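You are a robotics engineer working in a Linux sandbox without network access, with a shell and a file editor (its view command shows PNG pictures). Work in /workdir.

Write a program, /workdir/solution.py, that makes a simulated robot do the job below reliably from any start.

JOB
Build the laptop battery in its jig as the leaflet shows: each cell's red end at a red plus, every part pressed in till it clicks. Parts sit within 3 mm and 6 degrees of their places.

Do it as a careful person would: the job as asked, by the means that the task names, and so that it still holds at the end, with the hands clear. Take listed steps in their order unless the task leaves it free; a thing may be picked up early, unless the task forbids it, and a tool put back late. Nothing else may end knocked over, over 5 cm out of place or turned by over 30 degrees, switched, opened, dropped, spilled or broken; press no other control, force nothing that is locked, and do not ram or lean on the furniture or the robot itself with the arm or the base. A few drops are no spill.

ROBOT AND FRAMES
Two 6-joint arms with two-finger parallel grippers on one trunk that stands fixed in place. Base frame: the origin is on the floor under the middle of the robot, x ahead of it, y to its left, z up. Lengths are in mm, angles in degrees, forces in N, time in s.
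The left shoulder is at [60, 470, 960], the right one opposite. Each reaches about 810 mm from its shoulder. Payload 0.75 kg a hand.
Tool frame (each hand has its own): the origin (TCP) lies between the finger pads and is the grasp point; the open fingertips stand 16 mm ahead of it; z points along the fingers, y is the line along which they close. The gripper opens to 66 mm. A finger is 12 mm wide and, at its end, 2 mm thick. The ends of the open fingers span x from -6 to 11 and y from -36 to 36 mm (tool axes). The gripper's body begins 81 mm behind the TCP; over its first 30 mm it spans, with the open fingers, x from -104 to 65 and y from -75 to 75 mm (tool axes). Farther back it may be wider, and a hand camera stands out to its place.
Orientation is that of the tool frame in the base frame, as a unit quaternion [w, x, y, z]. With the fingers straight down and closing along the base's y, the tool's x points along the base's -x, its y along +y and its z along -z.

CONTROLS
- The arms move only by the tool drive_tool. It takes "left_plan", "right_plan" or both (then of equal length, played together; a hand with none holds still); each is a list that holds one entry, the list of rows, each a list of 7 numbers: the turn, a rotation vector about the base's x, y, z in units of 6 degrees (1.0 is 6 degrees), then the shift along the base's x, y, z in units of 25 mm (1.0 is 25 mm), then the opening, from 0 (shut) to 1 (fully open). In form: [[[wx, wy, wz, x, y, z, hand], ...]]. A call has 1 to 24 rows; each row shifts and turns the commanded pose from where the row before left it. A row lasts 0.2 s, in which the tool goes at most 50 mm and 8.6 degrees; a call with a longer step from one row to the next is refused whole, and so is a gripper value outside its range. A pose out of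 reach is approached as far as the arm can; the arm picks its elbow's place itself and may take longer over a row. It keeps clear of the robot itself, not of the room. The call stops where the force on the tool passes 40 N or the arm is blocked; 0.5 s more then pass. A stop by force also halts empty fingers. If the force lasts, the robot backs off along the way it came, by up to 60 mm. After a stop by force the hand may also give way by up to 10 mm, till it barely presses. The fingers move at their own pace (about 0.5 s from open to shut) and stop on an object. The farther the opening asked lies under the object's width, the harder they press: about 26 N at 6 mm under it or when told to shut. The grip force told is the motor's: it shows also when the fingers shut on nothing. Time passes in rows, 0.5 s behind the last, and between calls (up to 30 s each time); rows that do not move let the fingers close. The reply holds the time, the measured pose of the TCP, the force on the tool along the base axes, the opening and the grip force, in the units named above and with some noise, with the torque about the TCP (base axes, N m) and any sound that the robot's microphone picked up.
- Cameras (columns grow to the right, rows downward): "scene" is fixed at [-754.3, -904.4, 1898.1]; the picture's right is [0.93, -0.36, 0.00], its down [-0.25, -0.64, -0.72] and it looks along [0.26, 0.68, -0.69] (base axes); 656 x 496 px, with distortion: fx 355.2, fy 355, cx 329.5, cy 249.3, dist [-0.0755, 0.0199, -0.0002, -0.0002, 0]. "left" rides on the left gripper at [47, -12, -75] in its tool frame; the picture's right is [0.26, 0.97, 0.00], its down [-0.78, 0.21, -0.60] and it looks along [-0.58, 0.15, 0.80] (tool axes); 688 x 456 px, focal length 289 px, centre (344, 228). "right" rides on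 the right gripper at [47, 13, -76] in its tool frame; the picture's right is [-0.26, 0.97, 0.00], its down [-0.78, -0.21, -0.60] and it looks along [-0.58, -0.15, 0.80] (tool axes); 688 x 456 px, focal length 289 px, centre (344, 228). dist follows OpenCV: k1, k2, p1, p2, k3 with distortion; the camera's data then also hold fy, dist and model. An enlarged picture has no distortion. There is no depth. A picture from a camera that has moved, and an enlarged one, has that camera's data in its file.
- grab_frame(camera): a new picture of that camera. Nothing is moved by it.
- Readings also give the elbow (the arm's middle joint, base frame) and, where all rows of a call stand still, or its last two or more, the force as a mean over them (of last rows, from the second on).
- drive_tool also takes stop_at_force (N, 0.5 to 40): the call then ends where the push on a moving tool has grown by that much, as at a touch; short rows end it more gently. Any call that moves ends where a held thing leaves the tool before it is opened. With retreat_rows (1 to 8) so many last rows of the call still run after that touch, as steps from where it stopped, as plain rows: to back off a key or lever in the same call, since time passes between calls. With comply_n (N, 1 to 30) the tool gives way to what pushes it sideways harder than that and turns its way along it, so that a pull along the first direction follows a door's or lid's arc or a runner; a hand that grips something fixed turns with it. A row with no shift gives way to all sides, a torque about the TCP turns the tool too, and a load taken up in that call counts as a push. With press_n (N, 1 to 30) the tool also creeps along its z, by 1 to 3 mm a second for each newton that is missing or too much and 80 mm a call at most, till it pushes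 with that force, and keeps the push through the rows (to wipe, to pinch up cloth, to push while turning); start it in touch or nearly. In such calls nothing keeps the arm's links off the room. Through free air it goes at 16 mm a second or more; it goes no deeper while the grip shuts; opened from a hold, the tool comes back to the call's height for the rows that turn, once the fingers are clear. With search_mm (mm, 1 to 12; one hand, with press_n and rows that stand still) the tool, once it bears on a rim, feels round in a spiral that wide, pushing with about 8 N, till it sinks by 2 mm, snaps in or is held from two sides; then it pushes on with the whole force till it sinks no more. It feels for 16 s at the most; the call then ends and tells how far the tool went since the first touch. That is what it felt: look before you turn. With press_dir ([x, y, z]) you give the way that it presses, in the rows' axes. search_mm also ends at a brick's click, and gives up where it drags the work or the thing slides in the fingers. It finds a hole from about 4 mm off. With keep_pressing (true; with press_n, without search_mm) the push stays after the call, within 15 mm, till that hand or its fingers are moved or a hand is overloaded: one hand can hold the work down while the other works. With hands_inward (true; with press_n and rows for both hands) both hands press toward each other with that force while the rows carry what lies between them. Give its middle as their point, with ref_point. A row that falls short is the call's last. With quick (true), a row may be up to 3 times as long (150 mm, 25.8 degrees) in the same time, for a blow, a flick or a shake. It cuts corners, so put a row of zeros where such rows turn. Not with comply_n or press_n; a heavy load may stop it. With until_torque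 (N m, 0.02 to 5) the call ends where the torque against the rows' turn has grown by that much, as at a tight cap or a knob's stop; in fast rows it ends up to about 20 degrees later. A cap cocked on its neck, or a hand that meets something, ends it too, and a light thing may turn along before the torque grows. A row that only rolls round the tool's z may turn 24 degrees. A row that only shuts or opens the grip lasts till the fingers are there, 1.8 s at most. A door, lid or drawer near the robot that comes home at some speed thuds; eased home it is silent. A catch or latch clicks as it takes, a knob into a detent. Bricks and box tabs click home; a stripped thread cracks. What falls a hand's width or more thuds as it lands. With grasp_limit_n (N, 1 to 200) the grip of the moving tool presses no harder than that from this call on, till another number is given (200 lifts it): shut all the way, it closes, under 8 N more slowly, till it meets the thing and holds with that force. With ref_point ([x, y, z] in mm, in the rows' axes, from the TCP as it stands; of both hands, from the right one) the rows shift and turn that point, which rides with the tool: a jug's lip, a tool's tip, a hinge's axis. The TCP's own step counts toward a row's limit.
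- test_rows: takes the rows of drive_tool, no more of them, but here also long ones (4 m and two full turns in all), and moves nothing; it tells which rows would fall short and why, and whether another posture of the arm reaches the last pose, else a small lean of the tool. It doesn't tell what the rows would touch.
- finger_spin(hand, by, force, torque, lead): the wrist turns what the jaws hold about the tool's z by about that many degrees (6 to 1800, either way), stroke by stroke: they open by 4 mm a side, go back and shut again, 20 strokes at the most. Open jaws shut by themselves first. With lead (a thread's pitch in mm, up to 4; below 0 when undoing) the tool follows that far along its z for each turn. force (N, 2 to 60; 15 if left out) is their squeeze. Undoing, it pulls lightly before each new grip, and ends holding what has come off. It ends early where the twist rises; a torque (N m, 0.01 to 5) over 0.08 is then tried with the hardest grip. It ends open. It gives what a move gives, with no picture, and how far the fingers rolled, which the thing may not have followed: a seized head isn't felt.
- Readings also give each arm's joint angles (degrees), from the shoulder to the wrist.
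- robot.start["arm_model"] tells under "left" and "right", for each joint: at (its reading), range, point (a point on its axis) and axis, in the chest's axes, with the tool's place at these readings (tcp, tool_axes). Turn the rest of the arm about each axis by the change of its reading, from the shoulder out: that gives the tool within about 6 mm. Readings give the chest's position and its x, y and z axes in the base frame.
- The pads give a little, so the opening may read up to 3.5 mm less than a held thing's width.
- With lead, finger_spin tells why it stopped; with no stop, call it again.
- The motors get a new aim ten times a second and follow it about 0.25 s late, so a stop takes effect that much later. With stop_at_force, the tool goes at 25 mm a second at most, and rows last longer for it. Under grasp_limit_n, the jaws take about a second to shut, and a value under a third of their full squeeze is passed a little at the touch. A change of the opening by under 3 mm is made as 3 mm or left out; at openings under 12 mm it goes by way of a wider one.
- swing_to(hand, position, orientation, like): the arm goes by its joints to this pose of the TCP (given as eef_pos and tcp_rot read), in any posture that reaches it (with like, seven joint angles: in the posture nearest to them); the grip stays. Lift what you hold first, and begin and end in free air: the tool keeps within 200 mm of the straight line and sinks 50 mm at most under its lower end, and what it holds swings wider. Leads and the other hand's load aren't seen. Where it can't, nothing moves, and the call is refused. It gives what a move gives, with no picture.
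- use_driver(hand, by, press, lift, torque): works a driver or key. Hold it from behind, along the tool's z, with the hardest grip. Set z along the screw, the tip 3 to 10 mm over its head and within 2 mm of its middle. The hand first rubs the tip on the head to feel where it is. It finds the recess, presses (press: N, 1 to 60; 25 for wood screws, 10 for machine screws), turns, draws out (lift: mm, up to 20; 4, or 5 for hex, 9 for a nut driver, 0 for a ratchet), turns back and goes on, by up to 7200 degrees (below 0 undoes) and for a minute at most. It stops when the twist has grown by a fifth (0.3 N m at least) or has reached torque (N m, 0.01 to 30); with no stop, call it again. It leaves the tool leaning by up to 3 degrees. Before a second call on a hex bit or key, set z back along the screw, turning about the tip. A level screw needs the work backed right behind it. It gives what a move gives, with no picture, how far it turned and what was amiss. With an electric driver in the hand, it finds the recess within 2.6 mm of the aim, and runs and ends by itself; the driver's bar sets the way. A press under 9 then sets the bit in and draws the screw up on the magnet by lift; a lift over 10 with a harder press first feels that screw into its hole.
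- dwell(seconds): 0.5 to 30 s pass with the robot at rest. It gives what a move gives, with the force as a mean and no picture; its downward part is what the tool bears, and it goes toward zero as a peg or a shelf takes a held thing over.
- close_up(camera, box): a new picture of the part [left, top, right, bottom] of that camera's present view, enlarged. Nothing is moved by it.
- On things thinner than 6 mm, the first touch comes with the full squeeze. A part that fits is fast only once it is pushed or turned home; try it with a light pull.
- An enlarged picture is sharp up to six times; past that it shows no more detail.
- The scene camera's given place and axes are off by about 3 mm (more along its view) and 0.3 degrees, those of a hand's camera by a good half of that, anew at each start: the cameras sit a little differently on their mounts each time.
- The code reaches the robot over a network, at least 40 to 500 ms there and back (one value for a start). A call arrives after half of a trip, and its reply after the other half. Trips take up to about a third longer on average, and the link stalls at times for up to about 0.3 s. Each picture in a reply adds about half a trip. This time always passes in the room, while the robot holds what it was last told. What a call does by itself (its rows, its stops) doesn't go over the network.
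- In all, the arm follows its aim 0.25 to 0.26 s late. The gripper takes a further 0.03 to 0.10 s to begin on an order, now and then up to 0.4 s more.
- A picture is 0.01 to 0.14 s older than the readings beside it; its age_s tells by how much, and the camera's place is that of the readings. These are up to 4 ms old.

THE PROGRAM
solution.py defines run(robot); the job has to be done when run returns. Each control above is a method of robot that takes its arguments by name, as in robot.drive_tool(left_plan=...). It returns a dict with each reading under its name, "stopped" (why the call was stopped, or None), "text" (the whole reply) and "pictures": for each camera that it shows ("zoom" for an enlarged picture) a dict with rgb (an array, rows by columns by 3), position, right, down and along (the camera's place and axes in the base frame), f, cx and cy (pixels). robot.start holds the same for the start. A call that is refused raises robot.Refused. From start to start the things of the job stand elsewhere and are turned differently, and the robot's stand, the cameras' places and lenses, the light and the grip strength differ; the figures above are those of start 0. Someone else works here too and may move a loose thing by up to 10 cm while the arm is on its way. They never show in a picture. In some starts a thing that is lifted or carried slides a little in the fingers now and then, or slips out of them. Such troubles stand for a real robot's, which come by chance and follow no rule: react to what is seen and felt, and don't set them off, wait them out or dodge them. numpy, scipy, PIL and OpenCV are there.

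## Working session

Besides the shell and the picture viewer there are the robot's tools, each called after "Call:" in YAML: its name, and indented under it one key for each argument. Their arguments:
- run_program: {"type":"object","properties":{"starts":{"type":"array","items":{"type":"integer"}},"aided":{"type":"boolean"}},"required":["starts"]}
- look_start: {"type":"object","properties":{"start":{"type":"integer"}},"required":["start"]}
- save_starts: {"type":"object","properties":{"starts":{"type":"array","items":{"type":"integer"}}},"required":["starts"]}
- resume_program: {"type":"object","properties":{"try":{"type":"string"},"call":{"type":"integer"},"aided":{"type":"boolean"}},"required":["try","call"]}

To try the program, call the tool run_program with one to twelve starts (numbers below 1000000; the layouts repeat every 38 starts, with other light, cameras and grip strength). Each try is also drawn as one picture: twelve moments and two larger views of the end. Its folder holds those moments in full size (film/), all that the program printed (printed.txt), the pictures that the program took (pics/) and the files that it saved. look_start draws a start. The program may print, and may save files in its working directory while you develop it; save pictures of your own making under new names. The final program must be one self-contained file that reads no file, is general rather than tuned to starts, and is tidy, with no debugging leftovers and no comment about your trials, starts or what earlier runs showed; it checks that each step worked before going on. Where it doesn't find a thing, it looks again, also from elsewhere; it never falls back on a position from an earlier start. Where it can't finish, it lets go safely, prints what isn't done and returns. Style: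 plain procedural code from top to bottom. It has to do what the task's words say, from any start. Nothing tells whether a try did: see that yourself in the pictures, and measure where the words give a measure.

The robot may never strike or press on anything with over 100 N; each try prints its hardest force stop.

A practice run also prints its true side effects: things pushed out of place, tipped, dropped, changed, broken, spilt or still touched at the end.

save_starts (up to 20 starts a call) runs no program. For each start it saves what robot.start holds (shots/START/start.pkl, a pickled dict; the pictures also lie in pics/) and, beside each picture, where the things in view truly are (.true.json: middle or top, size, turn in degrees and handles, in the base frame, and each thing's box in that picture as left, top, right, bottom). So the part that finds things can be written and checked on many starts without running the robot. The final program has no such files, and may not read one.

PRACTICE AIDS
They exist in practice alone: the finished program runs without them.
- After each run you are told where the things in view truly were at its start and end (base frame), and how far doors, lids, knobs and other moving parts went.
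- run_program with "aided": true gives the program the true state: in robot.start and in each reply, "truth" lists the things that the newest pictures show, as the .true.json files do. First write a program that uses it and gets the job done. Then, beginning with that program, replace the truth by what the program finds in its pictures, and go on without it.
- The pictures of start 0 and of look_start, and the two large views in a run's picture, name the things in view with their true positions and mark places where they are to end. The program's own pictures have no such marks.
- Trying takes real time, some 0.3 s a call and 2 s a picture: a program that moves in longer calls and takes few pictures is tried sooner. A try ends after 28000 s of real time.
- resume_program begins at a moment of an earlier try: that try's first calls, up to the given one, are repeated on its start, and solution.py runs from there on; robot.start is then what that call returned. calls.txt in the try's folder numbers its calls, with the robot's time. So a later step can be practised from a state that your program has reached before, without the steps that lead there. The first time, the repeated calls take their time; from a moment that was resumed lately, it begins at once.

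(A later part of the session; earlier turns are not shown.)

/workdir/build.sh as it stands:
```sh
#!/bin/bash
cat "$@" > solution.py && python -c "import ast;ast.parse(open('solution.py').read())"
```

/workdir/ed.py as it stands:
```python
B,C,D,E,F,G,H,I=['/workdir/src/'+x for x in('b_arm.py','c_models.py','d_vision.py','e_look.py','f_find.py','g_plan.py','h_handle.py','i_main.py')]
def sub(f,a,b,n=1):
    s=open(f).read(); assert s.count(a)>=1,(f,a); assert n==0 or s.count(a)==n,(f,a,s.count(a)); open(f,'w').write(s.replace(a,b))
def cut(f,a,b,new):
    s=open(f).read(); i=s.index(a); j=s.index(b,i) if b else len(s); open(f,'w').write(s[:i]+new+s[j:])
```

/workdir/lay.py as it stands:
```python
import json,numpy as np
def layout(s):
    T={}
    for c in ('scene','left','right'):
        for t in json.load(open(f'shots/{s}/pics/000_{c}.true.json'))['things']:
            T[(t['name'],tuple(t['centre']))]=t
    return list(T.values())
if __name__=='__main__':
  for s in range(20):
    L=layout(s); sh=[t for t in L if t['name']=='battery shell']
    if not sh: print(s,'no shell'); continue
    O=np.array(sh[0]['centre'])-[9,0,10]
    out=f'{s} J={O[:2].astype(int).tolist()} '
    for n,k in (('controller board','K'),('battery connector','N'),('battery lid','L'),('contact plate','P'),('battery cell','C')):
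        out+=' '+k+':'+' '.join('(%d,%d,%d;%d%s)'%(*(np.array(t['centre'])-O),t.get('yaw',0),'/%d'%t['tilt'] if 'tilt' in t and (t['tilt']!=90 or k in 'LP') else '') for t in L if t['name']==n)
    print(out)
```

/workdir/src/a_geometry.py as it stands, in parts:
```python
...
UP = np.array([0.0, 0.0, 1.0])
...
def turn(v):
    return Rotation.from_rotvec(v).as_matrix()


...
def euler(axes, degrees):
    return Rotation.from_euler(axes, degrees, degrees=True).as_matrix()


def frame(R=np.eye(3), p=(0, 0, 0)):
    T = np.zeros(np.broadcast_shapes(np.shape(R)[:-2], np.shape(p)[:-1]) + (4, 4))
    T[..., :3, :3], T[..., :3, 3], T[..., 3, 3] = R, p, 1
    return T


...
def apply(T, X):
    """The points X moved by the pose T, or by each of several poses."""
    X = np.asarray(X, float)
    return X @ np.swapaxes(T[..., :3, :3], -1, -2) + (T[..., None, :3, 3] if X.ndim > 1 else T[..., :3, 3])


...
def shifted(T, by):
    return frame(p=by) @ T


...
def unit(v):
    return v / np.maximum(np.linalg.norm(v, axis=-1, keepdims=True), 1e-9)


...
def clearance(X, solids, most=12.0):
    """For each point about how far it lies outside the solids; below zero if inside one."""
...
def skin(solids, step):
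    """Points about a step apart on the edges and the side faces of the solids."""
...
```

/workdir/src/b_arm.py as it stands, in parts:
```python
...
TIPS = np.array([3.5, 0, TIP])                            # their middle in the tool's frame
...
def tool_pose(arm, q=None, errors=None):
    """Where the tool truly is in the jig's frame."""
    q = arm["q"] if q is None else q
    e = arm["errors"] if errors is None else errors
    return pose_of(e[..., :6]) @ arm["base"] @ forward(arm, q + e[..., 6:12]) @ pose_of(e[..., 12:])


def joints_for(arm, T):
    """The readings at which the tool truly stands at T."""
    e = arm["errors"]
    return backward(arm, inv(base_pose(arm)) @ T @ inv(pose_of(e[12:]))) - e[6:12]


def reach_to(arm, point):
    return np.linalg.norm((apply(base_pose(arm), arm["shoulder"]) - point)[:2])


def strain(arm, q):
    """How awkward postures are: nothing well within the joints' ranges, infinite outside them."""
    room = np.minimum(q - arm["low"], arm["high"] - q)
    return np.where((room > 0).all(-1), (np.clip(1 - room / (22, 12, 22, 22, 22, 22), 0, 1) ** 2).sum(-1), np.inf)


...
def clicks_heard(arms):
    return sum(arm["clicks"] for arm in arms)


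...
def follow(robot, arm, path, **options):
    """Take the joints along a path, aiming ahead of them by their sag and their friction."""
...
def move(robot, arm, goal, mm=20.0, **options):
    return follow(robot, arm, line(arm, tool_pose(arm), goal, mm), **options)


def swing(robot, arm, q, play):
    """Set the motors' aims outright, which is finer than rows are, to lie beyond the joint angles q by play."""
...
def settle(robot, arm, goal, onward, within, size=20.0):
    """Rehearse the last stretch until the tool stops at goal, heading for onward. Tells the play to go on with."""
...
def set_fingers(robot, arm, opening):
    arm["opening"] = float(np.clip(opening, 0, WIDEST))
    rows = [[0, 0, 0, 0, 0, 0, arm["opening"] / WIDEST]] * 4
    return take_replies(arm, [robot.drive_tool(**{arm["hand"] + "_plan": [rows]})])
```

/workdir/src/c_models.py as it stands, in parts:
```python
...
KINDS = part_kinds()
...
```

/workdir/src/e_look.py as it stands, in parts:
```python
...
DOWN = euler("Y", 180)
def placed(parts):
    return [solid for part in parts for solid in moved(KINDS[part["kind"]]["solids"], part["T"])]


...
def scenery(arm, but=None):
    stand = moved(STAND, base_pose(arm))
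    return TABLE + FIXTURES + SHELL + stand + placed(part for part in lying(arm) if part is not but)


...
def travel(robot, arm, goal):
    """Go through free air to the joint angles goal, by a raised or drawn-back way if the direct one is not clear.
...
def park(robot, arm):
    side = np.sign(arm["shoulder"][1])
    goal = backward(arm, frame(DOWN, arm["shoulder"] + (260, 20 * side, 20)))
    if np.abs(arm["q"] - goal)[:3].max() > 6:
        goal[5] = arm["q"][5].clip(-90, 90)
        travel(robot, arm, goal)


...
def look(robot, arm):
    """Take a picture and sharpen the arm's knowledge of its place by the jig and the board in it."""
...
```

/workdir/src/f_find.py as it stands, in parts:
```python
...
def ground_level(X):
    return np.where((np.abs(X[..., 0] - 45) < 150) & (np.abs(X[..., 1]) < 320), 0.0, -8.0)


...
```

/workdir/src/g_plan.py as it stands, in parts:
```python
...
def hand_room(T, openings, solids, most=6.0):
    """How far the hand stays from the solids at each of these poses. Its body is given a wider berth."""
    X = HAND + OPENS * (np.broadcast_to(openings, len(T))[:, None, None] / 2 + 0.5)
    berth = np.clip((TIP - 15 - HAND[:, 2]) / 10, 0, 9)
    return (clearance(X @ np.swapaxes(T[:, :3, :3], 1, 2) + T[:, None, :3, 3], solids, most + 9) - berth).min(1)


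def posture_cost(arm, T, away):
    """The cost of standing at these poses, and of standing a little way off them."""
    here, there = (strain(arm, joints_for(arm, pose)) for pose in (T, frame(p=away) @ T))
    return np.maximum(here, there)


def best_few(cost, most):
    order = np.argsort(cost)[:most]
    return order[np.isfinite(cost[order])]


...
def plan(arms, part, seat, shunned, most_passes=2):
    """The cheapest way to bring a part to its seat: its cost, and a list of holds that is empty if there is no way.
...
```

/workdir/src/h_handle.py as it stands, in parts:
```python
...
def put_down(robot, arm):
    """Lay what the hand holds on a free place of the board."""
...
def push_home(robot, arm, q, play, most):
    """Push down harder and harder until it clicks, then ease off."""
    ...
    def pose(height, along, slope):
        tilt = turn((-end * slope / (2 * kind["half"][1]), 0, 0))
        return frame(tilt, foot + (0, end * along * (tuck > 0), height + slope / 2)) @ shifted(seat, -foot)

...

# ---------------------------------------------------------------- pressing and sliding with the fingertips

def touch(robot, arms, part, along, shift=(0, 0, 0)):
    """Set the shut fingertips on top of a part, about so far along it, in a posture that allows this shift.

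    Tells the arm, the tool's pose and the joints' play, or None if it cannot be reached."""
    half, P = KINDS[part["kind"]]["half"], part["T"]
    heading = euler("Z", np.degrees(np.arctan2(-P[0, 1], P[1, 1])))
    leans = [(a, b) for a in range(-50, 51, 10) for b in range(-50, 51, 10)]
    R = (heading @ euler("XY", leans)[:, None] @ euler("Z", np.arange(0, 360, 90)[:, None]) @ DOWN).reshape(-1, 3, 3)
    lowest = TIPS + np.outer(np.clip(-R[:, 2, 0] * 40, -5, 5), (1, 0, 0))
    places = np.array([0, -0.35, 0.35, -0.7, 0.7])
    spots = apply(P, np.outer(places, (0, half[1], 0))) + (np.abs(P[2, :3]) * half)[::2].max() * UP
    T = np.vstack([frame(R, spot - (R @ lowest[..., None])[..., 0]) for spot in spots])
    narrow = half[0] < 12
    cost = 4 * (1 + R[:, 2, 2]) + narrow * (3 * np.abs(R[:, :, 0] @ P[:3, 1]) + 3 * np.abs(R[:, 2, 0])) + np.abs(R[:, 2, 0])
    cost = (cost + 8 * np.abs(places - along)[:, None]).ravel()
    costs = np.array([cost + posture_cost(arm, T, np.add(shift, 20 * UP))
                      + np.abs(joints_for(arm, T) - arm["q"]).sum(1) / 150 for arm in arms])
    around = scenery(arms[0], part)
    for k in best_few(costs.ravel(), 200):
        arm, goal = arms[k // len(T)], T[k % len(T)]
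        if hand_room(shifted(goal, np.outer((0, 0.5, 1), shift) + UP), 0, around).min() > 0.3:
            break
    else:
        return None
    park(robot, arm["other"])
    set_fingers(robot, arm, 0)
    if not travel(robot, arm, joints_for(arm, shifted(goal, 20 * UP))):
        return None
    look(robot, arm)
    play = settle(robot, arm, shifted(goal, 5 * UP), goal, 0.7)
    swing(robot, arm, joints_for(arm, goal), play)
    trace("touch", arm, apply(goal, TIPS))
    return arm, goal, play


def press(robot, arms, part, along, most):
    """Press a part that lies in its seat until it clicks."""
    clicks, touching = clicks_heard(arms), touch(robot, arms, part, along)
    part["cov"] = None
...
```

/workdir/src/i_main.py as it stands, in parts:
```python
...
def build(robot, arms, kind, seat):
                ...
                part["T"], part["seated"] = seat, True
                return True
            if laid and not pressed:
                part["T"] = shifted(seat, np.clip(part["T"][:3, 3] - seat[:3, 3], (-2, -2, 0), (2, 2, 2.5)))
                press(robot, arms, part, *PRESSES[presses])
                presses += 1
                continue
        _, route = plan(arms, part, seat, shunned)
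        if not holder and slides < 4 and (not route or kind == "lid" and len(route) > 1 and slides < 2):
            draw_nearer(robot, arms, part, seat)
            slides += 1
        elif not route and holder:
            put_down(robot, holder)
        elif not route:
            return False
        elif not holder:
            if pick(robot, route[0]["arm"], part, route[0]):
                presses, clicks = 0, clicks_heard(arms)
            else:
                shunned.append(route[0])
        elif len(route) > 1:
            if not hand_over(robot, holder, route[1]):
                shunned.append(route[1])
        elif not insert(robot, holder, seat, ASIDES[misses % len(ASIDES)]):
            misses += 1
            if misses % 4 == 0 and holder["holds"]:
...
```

```bash
cd /workdir; python lay.py | head -60; ls runs | tail -12
```

```text
Exp 019: plate gripped by faces (width reads 2.9, grip 33 N), seat = (-4.5,+-35.5,12); detent starts 1 mm above seat; 'heard: snap' at ~8 N in-grip push (joint-space via swing_to works in contact). swing_to is Refused when aim out of reach.
xc.py = experiment harness (Spy robot, say, keep, true, begin).
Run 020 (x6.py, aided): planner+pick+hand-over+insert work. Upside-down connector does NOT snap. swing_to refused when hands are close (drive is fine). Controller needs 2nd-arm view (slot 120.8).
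0 J=[468, 72]  K:(-86,-309,2;-52) N:(-102,-169,5;149) L:(128,-185,7;-95/0) P:(-40,-175,9;-90/0) (-40,-225,9;-90/0) C:(2,421,1;149/24) (0,270,9;90/0) (53,366,1;3/0) (-102,192,9;84/0) (0,180,9;-90/0) (105,163,9;22/0)
1 J=[418, 122]  K:(-26,-355,-1;84/91) N:(87,-305,5;-76) L:(185,-34,7;106/0) P:(-40,-175,9;-90/0) (-40,-225,9;-90/0) C:(-94,353,1;-11/0) (0,270,9;90/0) (17,358,1;103/0) (-95,167,9;146/0) (0,180,9;-90/0) (64,175,9;-54/0)
2 J=[368, -78]  K:(-75,-351,-6;8) N:(-26,-318,5;166) L:(203,-84,6;-72/7) P:(-40,-175,9;-90/0) (-40,-225,9;-90/0) C:(-39,362,1;118/0) (0,270,9;90/0) (68,363,1;-61/0) (-50,180,9;90/0) (0,180,9;-90/0) (131,180,9;-139/0)
3 J=[418, -128]  K:(102,-286,2;-161) N:(89,-213,5;42) L:(166,-49,7;-65/0) P:(-40,-175,9;-90/0) (-40,-225,9;-90/0) C:(-99,335,6;113/11) (0,270,9;90/0) (15,368,1;-113/0) (-50,180,9;90/0) (0,180,9;-90/0) (90,167,9;-27/0)
4 J=[418, -128]  K:(106,-200,2;97) N:(-54,-352,-3;-164) L:(166,-31,7;92/0) P:(-40,-175,9;-90/0) (-40,-225,9;-90/0) C:(-92,296,9;-157/0) (0,270,9;90/0) (50,270,9;-90/0) (-99,118,9;-31/0) (0,180,9;-90/0) (75,151,9;96/0)
5 J=[418, -128]  K:(118,-235,2;-52) N:(-67,-7,5;-14) L:(182,-25,7;-135/0) P:(-40,-175,9;-90/0) (-40,-225,9;-90/0) C:(-97,283,9;175/0) (0,270,9;90/0) (79,306,9;-15/0) (-81,171,9;-64/0) (0,180,9;-90/0) (50,180,9;-90/0)
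6 J=[418, -128]  K:(144,-223,2;141) N:(-123,-19,0;-102/180) L:(207,46,5;-93/10) P:(-40,-175,9;-90/0) (-40,-225,9;-90/0) C:(-50,270,9;-90/0) (0,270,9;90/0) (61,362,1;-166/0) (-133,189,1;89/77) (0,180,9;-90/0) (91,175,9;-81/0)
7 J=[368, 22]  K:(-68,-93,2;83) N:(-79,-367,-3;-67) L:(124,14,7;-100/0) P:(-40,-175,9;-90/0) (-40,-225,9;-90/0) C:(-83,305,9;-90/0) (0,270,9;90/0) (50,270,9;-90/0) (-99,144,9;-58/179) (0,180,9;-90/0) (50,180,9;-90/0)
8 J=[418, 22]  K:(-108,-135,1;-84/121) N:(-70,39,5;117) L:(163,-107,7;89/0) P:(-40,-175,9;-90/0) (-40,-225,9;-90/0) C:(-52,363,1;-124/0) (6,314,10;71/5) (123,277,9;-100/3) (-97,174,9;56/0) (0,180,9;-90/0) (78,168,9;147/72)
9 J=[418, -28]  K:(-107,-136,2;-65/104) N:(-116,-289,2;137/79) L:(183,-144,7;56/0) P:(-40,-175,9;-90/0) (-40,-225,9;-90/0) C:(-98,265,9;-80/0) (0,270,9;90/0) (74,338,6;61/10) (-79,184,9;78/0) (0,180,9;-90/0) (78,164,9;-73/0)
10 J=[418, -128]  K: N:(-91,64,5;-171) L:(202,-56,6;126/5) P:(-40,-225,9;-90/0) C:(-50,270,9;-90/0) (0,270,9;90/0) (50,270,9;-90/0) (-91,182,9;-40/0) (0,180,9;-90/0) (111,107,9;-65/0)
11 J=[418, 22]  K:(133,-206,2;-124) N:(-102,-217,5;36) L:(119,85,7;98/0) P:(-40,-175,9;-90/0) (-40,-225,9;-90/0) C:(-54,367,1;152/0) (0,270,9;90/0) (77,354,1;9/0) (-50,180,9;90/0) (0,180,9;-90/0) (50,180,9;-90/0)
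12 J=[418, -28]  K:(-97,-308,2;85) N:(-52,-116,5;83) L:(169,-187,7;39/0) P:(-40,-175,9;-90/0) (-40,-225,9;-90/0) C:(-118,408,1;-170/149) (0,270,9;90/0) (58,336,6;140/13) (-50,180,9;90/0) (0,180,9;-90/0) (50,180,9;-90/0)
13 J=[418, -28]  K:(-82,-143,2;89) N:(135,-197,5;120) L:(173,172,7;133/0) P:(-40,-175,9;-90/0) (-40,-225,9;-90/0) C:(-44,328,8;76/13) (0,270,9;90/0) (34,358,1;-35/0) (-73,176,9;165/0) (0,180,9;-90/0) (50,180,9;-90/0)
14 J=[368, 22]  K:(0,-336,-2;-13/101) N:(-66,-15,5;13) L:(129,-165,7;-91/0) P:(-40,-175,9;-90/0) (-40,-225,9;-90/0) C:(-34,367,1;149/0) (0,270,9;90/0) (50,270,9;-90/0) (-50,180,9;90/0) (0,180,9;-90/0) (62,173,9;14/0)
15 J=[418, -28]  K:(122,-286,2;4) N:(-110,-257,4;-63/113) L:(111,-103,7;91/0) P:(-40,-175,9;-90/0) (-40,-225,9;-90/0) C:(-83,317,9;71/0) (-42,360,1;57/22) (69,339,6;50/11) (-50,180,9;90/0) (0,180,9;-90/0) (93,182,9;-108/0)
16 J=[368, 72]  K:(-79,-15,2;74) N:(95,-274,5;-26) L:(199,121,6;110/7) P:(-40,-175,9;-90/0) (-40,-225,9;-90/0) C:(-101,369,1;101/0) (0,270,9;90/0) (12,363,1;-85/0) (-50,180,9;90/0) (0,180,9;-90/0) (80,166,9;141/0)
17 J=[418, 22]  K:(139,-224,2;-81) N:(-86,-97,5;170) L:(158,125,7;96/0) P:(-40,-175,9;-90/0) (-40,-225,9;-90/0) C:(-100,262,9;10/0) (0,270,9;90/0) (59,322,9;110/15) (-90,144,9;-122/0) (0,180,9;-90/0) (50,180,9;-90/0)
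18 J=[468, 22]  K:(121,-282,2;-31) N:(-88,-289,5;-98) L:(172,161,7;66/0) P:(-40,-175,9;-90/0) (-40,-225,9;-90/0) C:(-72,261,9;-145/0) (0,270,9;90/0) (54,365,1;106/0) (-97,166,9;50/0) (0,180,9;-90/0) (50,180,9;-90/0)
19 J=[418, -28]  K:(115,-196,2;-100) N:(-123,-134,-3;-116) L:(172,133,7;-122/0) P:(-40,-175,9;-90/0) (-40,-225,9;-90/0) C:(-78,349,5;110/93) (0,270,9;90/0) (32,363,1;100/0) (-97,221,9;-91/0) (0,180,9;-90/0) (50,180,9;-90/0)
020_start7
021_start3
021_start7
022_start3
023_start3
024_start3
025_start0
025_start13
025_start18
025_start6
025_start9
026_start18
```

View /workdir/start0/pics/000_scene.png

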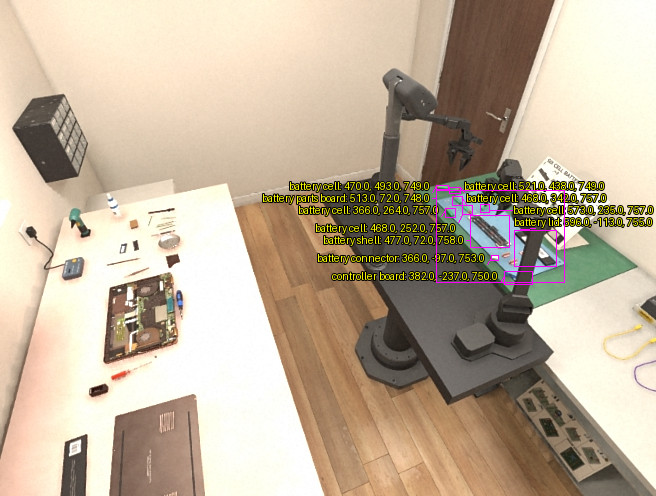

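```bash
cd /workdir && grep -n "=====" runs/025_start18/trace.txt | tail -3; tail -75 runs/025_start18/trace.txt | cut -c1-210; cat xe.py; sed -n '845,860p' runs/025_start18/calls.txt | cut -c1-200
```

```text
563:712 ========= cell [-15.5 -71.   12. ] cpu 115 t 1524.2
604:770 ========= cell [-15.5   0.   12. ] cpu 125 t 1643.8
644:835 ========= cell [-15.5  71.   12. ] cpu 134 t 1762.1
860 PLAN lid [165.18 164.06   6.34] inf r w56 tip[0, -61, -1] a[0.0, 0.7, 0.7]
860 PLAN lid [140.18  64.06   6.34] inf r w56 tip[0, -61, -1] a[0.0, 0.7, 0.7]
860 PLAN lid [140.18 114.06   6.34] inf r w56 tip[0, -61, -1] a[0.0, 0.7, 0.7]
860 PLAN lid [140.18 164.06   6.34] inf r w56 tip[0, -61, -1] a[0.0, 0.7, 0.7]
860 PLAN lid [140.18 214.06   6.34] inf r w56 tip[0, -61, -1] a[0.0, 0.7, 0.7]
860 PLAN lid [140.18 264.06   6.34] 0.7 l w56 tip[0, 30, -1] a[0.0, -0.3, -1.0]
860 PLAN lid [110.18  64.06   6.34] inf r w56 tip[0, -61, -1] a[0.0, 0.7, 0.7]
860 PLAN lid [110.18 114.06   6.34] inf r w56 tip[0, -61, -1] a[0.0, 0.7, 0.7]
860 PLAN lid [110.18 164.06   6.34] inf r w56 tip[0, -61, -1] a[0.0, 0.7, 0.7]
860 PLAN lid [110.18 214.06   6.34] 0.7 l w56 tip[0, 30, -1] a[0.0, -0.3, -1.0]
860 PLAN lid [110.18 264.06   6.34] 0.4 l w56 tip[0, 30, 1] a[0.0, -0.3, -1.0]
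860 PLAN lid [80.18 64.06  6.34] inf r w56 tip[0, -61, -1] a[0.0, 0.7, 0.7]
860 PLAN lid [ 80.18 214.06   6.34] 0.4 l w56 tip[0, 30, 1] a[0.0, -0.3, -1.0]
860 PLAN lid [ 80.18 264.06   6.34] 0.4 l w56 tip[0, 30, 1] a[0.0, -0.3, -1.0]
863        look l [-29.  57.  51.   7.  52.  84.] share 0.91 seen 96 sur 1.6 [-0.    0.07 -0.   -0.31  0.04  0.42] 
866        settle [ 0.48  0.24  0.29 -1.1   2.58 -2.58]
869        settle [-0.44 -0.28 -0.05  2.01  0.37  2.27]
872        settle [-0.49 -0.4  -0.25  1.34 -1.72  3.9 ]
875        settle [ 0.1  -0.18  0.12  0.31  0.35  0.22]
876      touch [165.18 164.06  12.84] tip [165.58 164.71  14.71] F [ 1.6 -1.   4. ]
876 draw [-85.  50.   0.] True
878 drawn [ 77.61 215.97   6.34] [ 9.65 -5.19 -4.59]
882        look l [-28.  42.  61.   6.  77.  31.] share 0.92 seen 252 sur 1.5 [-0.06  0.07 -0.04 -0.47 -0.22  0.37] 
882    seen lid share 1.00 seen 205 sur 0.0 paint 0.87/0.90 [  0.08  -0.05 -24.52 159.27 166.94   6.53] true [160, 167, 7] 65.0/0
882 evidence -0.8064529446351603
882    TRAVEL lack 2.3 room 19.7 [25.   21.28] left
885        look l [ -11.   51.   57.  -32.   71. -139.] share 0.92 seen 771 sur 4.5 [ 0.16 -0.06  0.08  0.59  0.45 -0.87] 
885    seen lid share 0.99 seen 495 sur 0.0 paint 0.93/0.94 [ -0.11  -0.19 155.47 159.03 166.92   6.72] true [160, 167, 7] 65.0/0
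885 evidence 2.7585180072593465
885 off 442.28752481442496 False False 0
885 PLAN lid [159.03 166.92   6.72] inf r w56 tip[0, -61, -1] a[0.0, 0.7, 0.7]
885 PLAN lid [134.03  66.92   6.72] inf r w56 tip[0, -61, -1] a[0.0, 0.7, 0.7]
885 PLAN lid [134.03 116.92   6.72] inf r w56 tip[0, -61, -1] a[0.0, 0.7, 0.7]
885 PLAN lid [134.03 166.92   6.72] inf r w56 tip[0, -61, -1] a[0.0, 0.7, 0.7]
885 PLAN lid [134.03 216.92   6.72] 2.1 l w56 tip[0, 30, 1] a[0.0, -0.0, -1.0]
885 PLAN lid [134.03 266.92   6.72] 0.5 l w56 tip[0, 30, -1] a[0.0, -0.3, -1.0]
885 PLAN lid [104.03 166.92   6.72] 1.9 l w56 tip[0, 30, 1] a[0.0, -0.0, -1.0]
885 PLAN lid [104.03 266.92   6.72] 0.4 l w56 tip[0, 30, 1] a[0.0, -0.3, -1.0]
885 PLAN lid [ 74.03 266.92   6.72] 0.4 l w56 tip[0, 29, -3] a[0.0, -0.3, -1.0]
886    TRAVEL lack 0.0 room 19.6 [23.47 19.65] left
889        look l [-28.  55.  53.   6.  52. -94.] share 0.99 seen 83 sur 0.7 [-0.05 -0.04  0.02  0.12 -0.22 -0.05] 
892        settle [-0.09 -0.26  0.17  1.83  0.64  2.96]
895        settle [ 0.03  0.01  0.03  0.07 -0.41 -0.12]
896      touch [159.03 166.92  13.22] tip [158.09 167.05  13.17] F [-2.   1.2  4.8]
896 draw [-85. 100.   0.] True
899 drawn [ 71.17 269.03   6.72] [ 8.83 -4.47 -5.23]
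903        look l [ -17.   23.   97.   -6.   45. -151.] share 0.92 seen 542 sur 1.3 [ 0.05 -0.02  0.1   0.57  0.06 -0.36] 
903    seen lid share 0.00 seen 0 sur 0.0 paint 0.27/0.13 [  0.     0.   153.65 106.71 107.64   6.5 ] true [156, 171, 7] 66.0/0
906        look l [-28.  22. 100.  18.  43. -17.] share 0.85 seen 191 sur 1.7 [-0.1   0.02 -0.01 -0.08 -0.47  0.48] 
906    seen lid share 1.00 seen 128 sur 0.0 paint 0.62/0.55 [  0.04   1.4  154.58 154.58 171.12   7.28] true [156, 171, 7] 66.0/0
906 evidence 1.0
909        look l [-38.  34.  88.  45.  34. 153.] share 0.93 seen 396 sur 4.8 [ 0.1   0.    0.19  0.77  0.03 -0.24] 
909    seen lid share 1.00 seen 383 sur 1.1 paint 0.81/0.94 [ -0.3    0.14 155.53 155.91 170.46   6.18] true [156, 171, 7] 66.0/0
909 evidence 3.3767951007743093
909 off 443.9855670954455 False False 0
909 PLAN lid [155.91 170.46   6.18] inf r w56 tip[0, -61, -1] a[0.0, 0.7, 0.7]
909 PLAN lid [130.91  70.46   6.18] inf r w56 tip[0, -61, -1] a[0.0, 0.7, 0.7]
909 PLAN lid [130.91 120.46   6.18] inf r w56 tip[0, -61, -1] a[0.0, 0.7, 0.7]
909 PLAN lid [130.91 170.46   6.18] inf r w56 tip[0, -61, -1] a[0.0, 0.7, 0.7]
909 PLAN lid [130.91 220.46   6.18] 1.5 l w56 tip[0, 30, -1] a[0.0, -0.3, -1.0]
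913        look l [-28.  54.  56.   6.  50.  85.] share 0.92 seen 99 sur 1.9 [-0.    0.07 -0.03 -0.43  0.17  0.4 ] 
916        settle [-0.12 -0.08  0.14  0.51  1.08  0.71]
919        settle [ 0.26 -0.13 -0.11  0.92  0.5   1.41]
922        settle [ 0.02 -0.28  0.17  0.41 -0.23  0.16]
923      touch [155.91 170.46  12.68] tip [156.24 170.57  13.57] F [ 2.1 -1.1  3.1]
923 draw [-25.  50.   0.] True
925 drawn [128.07 222.7    6.18] [11.32 -6.35 -4.89]
929        look l [-21.  37.  71.  -4.  56.  23.] share 0.79 seen 135 sur 0.9 [-0.07  0.05 -0.   -0.21 -0.25  0.47] 
929    seen lid share 1.00 seen 233 sur 2.6 paint 0.88/0.93 [  0.     0.15 155.62 151.9  176.44   6.68] true [152, 176, 7] 66.0/0
929 evidence 1.0
932        look l [-38.  34.  89.  45.  34. 152.] share 0.91 seen 394 sur 4.0 [ 0.1  -0.01  0.16  0.73  0.12 -0.28] 
932    seen lid share 1.00 seen 490 sur 0.1 paint 0.93/1.00 [ -0.15   0.13 155.57 152.19 176.27   6.35] true [152, 176, 7] 66.0/0
932 evidence 3.381496963706847
932 off 447.4626977921092 False False 0
932 PLAN lid [152.19 176.27   6.35] inf r w56 tip[0, -61, -1] a[0.0, 0.7, 0.7]


import pickle
def trace(*a): pass
def run(robot):
    np.set_printoptions(suppress=True,precision=2,linewidth=200)
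    lid=lambda r:[t['centre']+[t['yaw']] for t in r.get('truth',[]) if 'lid' in t['name']]
    print(robot.start['left_eef_pos'],robot.start['left_contact_force'],lid(robot.start))
    for k in range(6):
        rows=[[0,0,0,0,0,0,0]]*(3 if k==0 else 0)+[[0,0,0,-3.5/25,2/25,0,0]]*4
        r=robot.drive_tool(left_plan=[rows],press_n=4,press_dir=[0,0,-1])
        g=robot.grab_frame(camera='left')
        print(r['stopped'],r['left_eef_pos'],r['left_contact_force'],lid(g))
    print(r['text'])
845 1803.3 s swing_to
846 1804.4 s swing_to
847 1805.8 s dwell
848 1806.9 s swing_to
849 1808.0 s swing_to
850 1813.0 s drive_tool
851 1814.2 s swing_to
852 1816.3 s drive_tool
853 1821.6 s drive_tool
854 1822.0 s grab_frame
855 1828.4 s drive_tool
856 1829.5 s drive_tool
857 1829.9 s grab_frame
858 1843.0 s drive_tool
859 1847.5 s drive_tool
860 1847.9 s grab_frame
```

```bash
cd /workdir && cat > xe.py <<'EOF'


def trace(*a): pass
def run(robot):
    np.set_printoptions(suppress=True,precision=2,linewidth=200)
    lid=lambda r:[t['centre']+[t['yaw']] for t in r.get('truth',[]) if 'lid' in t['name']]
    print(robot.start['left_eef_pos'],robot.start['left_contact_force'],lid(robot.start))
    for k in range(7):
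        rows=[[0,0,0,0,0,0,0]]*(6 if k==0 else 0)+[[0,0,0,-3.5/25,2/25,0,0]]*4*(k>0)
        r=robot.drive_tool(left_plan=[rows],press_n=4,press_dir=[0,0,-1])
        g=robot.grab_frame(camera='left')
        print(r['stopped'],r['left_eef_pos'],r['left_contact_force'],lid(g))
    print(r['text'])
EOF
./build.sh src/a*.py src/b*.py xe.py
```

```text
(no output)
```

Call:
resume_program:
  try: "025_start18"
  call: 848
  aided: true

```text
start 18: the program ran to its end; ended at 1822 s after 14 calls; force stops 0; side effects: pack board is still touched; picture: runs/027_start18/film.png
truly, at the start (base frame, mm): controller board middle [589.0, -260.0, 750.0], turned -31.0 degrees; battery connector middle [380.0, -267.0, 753.0], turned -98.0 degrees; contact plate middle [428.0, -153.0, 757.0], turned -90.0 degrees; contact plate middle [428.0, -203.0, 757.0], turned -90.0 degrees; battery cell middle [396.0, 283.0, 757.0], turned -145.0 degrees; battery cell middle [468.0, 292.0, 757.0], turned 90.0 degrees; battery cell middle [522.0, 387.0, 749.0], turned 106.0 degrees; battery cell middle [371.0, 188.0, 757.0], turned 50.0 degrees; battery cell middle [468.0, 202.0, 757.0], turned -90.0 degrees; battery cell middle [518.0, 202.0, 757.0], turned -90.0 degrees; battery lid middle [640.0, 183.0, 755.0], turned 66.0 degrees; battery shell middle [477.0, 22.0, 758.0], turned -90.0 degrees; battery parts board middle [513.0, 22.0, 748.0], turned -90.0 degrees
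truly, at the end (base frame, mm): controller board middle [491.0, 22.0, 760.0], turned 90.0 degrees; battery connector middle [506.0, 22.0, 760.0], turned -90.0 degrees; battery cell middle [453.0, -49.0, 760.0], turned -90.0 degrees; battery cell middle [453.0, 22.0, 760.0], turned -90.0 degrees; battery cell middle [453.0, 93.0, 760.0], turned -91.0 degrees; battery cell middle [476.0, 93.0, 760.0], turned -90.0 degrees; battery cell middle [475.0, -49.0, 760.0], turned -90.0 degrees; battery cell middle [476.0, 22.0, 760.0], turned -90.0 degrees; battery lid middle [607.0, 198.0, 776.0], turned 67.0 degrees; battery parts board middle [513.0, 22.0, 748.0], turned -90.0 degrees; battery shell middle [478.0, 22.0, 758.0], turned -90.0 degrees; battery leaflet middle [844.0, 67.0, 873.0], turned -87.0 degrees
[633.2, 176.7, 774.8] [-3.2, 1.2, 3.9] [[640.0, 183.0, 755.0, 66.0]]
None [634.8, 175.6, 774.6] [-5.9, 1.8, 8.2] [[640.0, 183.0, 755.0, 66.0]]
None [625.5, 180.3, 774.8] [14.2, -8.8, 5.3] [[640.0, 183.0, 755.0, 66.0]]
None [613.9, 186.5, 774.5] [13.3, -7.6, 7.2] [[638.0, 184.0, 755.0, 67.0]]
None [591.0, 199.4, 762.4] [2.5, -0.8, 2.7] [[607.0, 197.0, 776.0, 67.0]]
None [584.6, 202.5, 761.6] [12.7, -6.3, 4.2] [[607.0, 198.0, 776.0, 67.0]]
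None [574.4, 208.0, 761.6] [13.6, -8.6, 6.8] [[607.0, 198.0, 776.0, 67.0]]
None [561.7, 214.8, 761.6] [13.2, -7.9, 7.5] [[607.0, 198.0, 776.0, 67.0]]
time_s: 1821.3
left_eef_pos: [561.7, 214.8, 761.6]
left_tcp_rot: [0.146, 0.829, 0.522, 0.137]
left_contact_force: [13.2, -7.9, 7.5]
left_moment: [-0.08, 0.07, 0.04]
left_width: 0.0
left_grip_force: 24.0
left_joint angles: [28.9, 44.4, 0.0, 84.3, -11.5, 29.3, -77.7]
left_elbow: [280.9, 348.0, 1133.0]
right_eef_pos: [319.9, -490.8, 981.2]
right_tcp_rot: [0.004, 0.28, 0.96, 0.004]
right_contact_force: [6.3, 0.7, -0.1]
right_moment: [0.01, -0.07, -0.08]
right_width: 66.1
right_grip_force: 0.0
right_joint angles: [-4.8, -16.7, 0.0, 122.8, 0.4, 73.4, 27.5]
right_elbow: [31.1, -468.2, 1264.0]
left joints allow a turn about the tool's z of: [90.0, -250.0]
chest position: [-0.1, -0.1, 960.1]
chest axes: [[1.0, 0.0, 0.0], [0.0, 1.0, 0.0002], [0.0, -0.0002, 1.0]]
```

```bash
cd /workdir && cp -r src src_bak3
cat > /tmp/e1.py <<'EOF'
from ed import *
cut(H,"# ---------------------------------------------------------------- pressing and sliding",None,'''# ---------------------------------------------------------------- pressing and sliding with the fingertips

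def fingertip_poses(part, spots):
    """For each spot the poses, leaning every way and square to a part, in which the fingertips' lowest edge is there."""
    heading = euler("Z", np.degrees(np.arctan2(-part["T"][0, 1], part["T"][1, 1])))
    leans = [(a, b) for a in range(-50, 51, 10) for b in range(-50, 51, 10)]
    R = (heading @ euler("XY", leans)[:, None] @ euler("Z", np.arange(0, 360, 90)[:, None]) @ DOWN).reshape(-1, 3, 3)
    lowest = TIPS + np.outer(np.clip(-R[:, 2, 0] * 40, -5, 5), (1, 0, 0))
    return np.array([frame(R, spot - (R @ lowest[..., None])[..., 0]) for spot in spots])


def touch(robot, arms, T, cost, is_clear):
    """Bring the shut fingers of either hand down to the cheapest of these poses that is clear.

    Tells the arm, the tool's pose and the joints' play, or None if none can be reached."""
    costs = np.array([cost + 4 * (1 + T[:, 2, 2]) + posture_cost(arm, T, 20 * UP)
                      + np.abs(joints_for(arm, T) - arm["q"]).sum(1) / 150 for arm in arms])
    choices = ((arms[k // len(T)], T[k % len(T)]) for k in best_few(costs.ravel(), 200))
    arm, goal = next((choice for choice in choices if is_clear(*choice)), (None, None))
    if not arm:
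        return None
    park(robot, arm["other"])
    set_fingers(robot, arm, 0)
    if not travel(robot, arm, joints_for(arm, shifted(goal, 20 * UP))):
        return None
    look(robot, arm)
    play = settle(robot, arm, shifted(goal, 5 * UP), goal, 0.7)
    swing(robot, arm, joints_for(arm, goal), play)
    trace("touch", arm, apply(goal, TIPS))
    return arm, goal, play


def press(robot, arms, part, along, most):
    """Press a part that lies in its seat, about so far along it, until it clicks."""
    half, P, places = KINDS[part["kind"]]["half"], part["T"], np.array([0, -0.35, 0.35, -0.7, 0.7])
    T = fingertip_poses(part, apply(P, np.outer(places, (0, half[1], 0))) + half[2] * UP)
    slant, lengthwise = np.abs(T[..., 2, 0]), np.abs(T[..., :3, 0] @ P[:3, 1])
    cost = 8 * np.abs(places - along)[:, None] + slant + 3 * (half[0] < 12) * (slant + lengthwise)
    clicks, around = clicks_heard(arms), scenery(arms[0], part)
    touching = touch(robot, arms, T.reshape(-1, 4, 4), cost.ravel(),
                     lambda _, pose: hand_room(shifted(pose, UP)[None], 0, around)[0] > 0.3)
    part["cov"] = None
    if touching:
        arm, goal, play = touching
        if clicks_heard(arms) == clicks:
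            push_home(robot, arm, joints_for(arm, goal), play, most)
        move(robot, arm, shifted(goal, 25 * UP), 10)


def pushed(part, point, shift):
    """The poses that a lying part goes through while it is pushed along the table at a point of its own."""
    poses, spread = [part["T"]], KINDS[part["kind"]]["half"][1] ** 2 / 3
    for _ in range(5):
        T = poses[-1]
        swerve = np.cross(UP, T[:3, :3] @ point)
        spin = swerve @ shift / 5 / (spread + swerve @ swerve)
        poses.append(frame(turn(spin * UP) @ T[:3, :3], T[:3, 3] + shift / 5 - spin * swerve))
    return np.array(poses[1:])


def draw_nearer(robot, arms, part, seat):
    """Hook the fingertips behind a part that is out of reach and draw it to a free place. Tells whether that was tried."""
    P, kind, around = part["T"], KINDS[part["kind"]], scenery(arms[0], part)
    half, body, options = kind["half"], skin(kind["solids"], 12), []
    room = min(clearance(apply(P, body), around[2:]).min() - 0.5, 8)
    across = unit(np.cross(UP, P[:3, 1]))
    for way in (across, -across):
        for along, far in [(along, far) for along in (0, -0.35, 0.35, -0.7, 0.7) for far in (25, 50, 75)] * (way[0] < 0.3):
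            point = along * half[1] * np.eye(3)[1] - half[0] * way @ P[:3, :3]
            poses = pushed(part, point, far * way)
            if clearance(apply(poses, body), around[2:]).min() >= room:
                part["T"] = poses[-1]
                reach = min(reach_to(arm, end) for arm in arms for end in apply(poses[-1], np.outer((-0.5, 0.5), (0, half[1], 0))))
                cost = min(plan(arms, part, seat, (), 0)[0], 4) + reach / 40 + abs(along)
                options.append((cost, apply(P, point), way, far, poses[-1]))
                part["T"] = P
    part["cov"] = None
    for cost, point, way, far, result in sorted(options, key=lambda option: option[0]):
        low, ground = point[2] - 2, ground_level(point + far * way) + min(half[2] - 1, 5)
        T = fingertip_poses(part, [np.r_[(point - back * way)[:2], low] for back in (12, 18, 24)])
        ends = T.copy()
        T = T.reshape(-1, 4, 4)

        def path_from(pose):
            onward = far + (point - apply(pose, TIPS)) @ way - 6
            shares = np.linspace(0, onward, 1 + int(onward / 5))[1:]
            return shifted(pose, np.outer(shares, way) + np.outer(np.clip(shares / 25, 0, 1), max(ground - low, 0) * UP))

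        def is_clear(arm, pose):
            path = path_from(pose)
            return (hand_room(pose[None], 0, placed([part]))[0] > 2 and np.isfinite(strain(arm, joints_for(arm, path))).all()
                    and hand_room(np.array([pose, *path]), 0, around).min() > 0.3)

        touching = touch(robot, arms, T, 2 * np.abs(T[:, :3, 1] @ way), is_clear)
        trace("draw", cost, point, way, far, touching is not None)
        if touching:
            arm, goal, _ = touching
            follow(robot, arm, joints_for(arm, path_from(goal)))
            part["T"] = result
            trace("drawn", result[:3, 3], apply(tool_pose(arm), TIPS), apply(path_from(goal)[-1], TIPS), arm["force"])
            move(robot, arm, shifted(tool_pose(arm), 30 * UP - 8 * way), 10)
            return True
    return False
''')
sub(I,'''        if not holder and slides < 4 and (not route or kind == "lid" and len(route) > 1 and slides < 2):
            draw_nearer(robot, arms, part, seat)
            slides += 1
        elif not route and holder:
            put_down(robot, holder)
        elif not route:
            return False
''','''        if not route and holder:
            put_down(robot, holder)
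        elif not route:
            slides += 1
            if slides > 6 or not draw_nearer(robot, arms, part, seat) and slides > 2:
                return False
''')
EOF
python /tmp/e1.py 2>&1 || (PYTHONPATH=/workdir python /tmp/e1.py); cat > xlid.py <<'EOF'

STEPS=STEPS[-1:]
PRESSES=PRESSES[:1]
_build=build
def build(robot,arms,kind,seat):
    global press
    class Done(Exception): pass
    def press(*a): raise Done()
    try: return _build(robot,arms,kind,seat)
    except Done: return True
_search=search
def search(robot,arms,kind,near,false):
    global COUNTS
    COUNTS={'lid':1}
    return _search(robot,arms,kind,near,false)
EOF
./build.sh src/*.py xc.py xlid.py && echo ok
```

```text
ok
```

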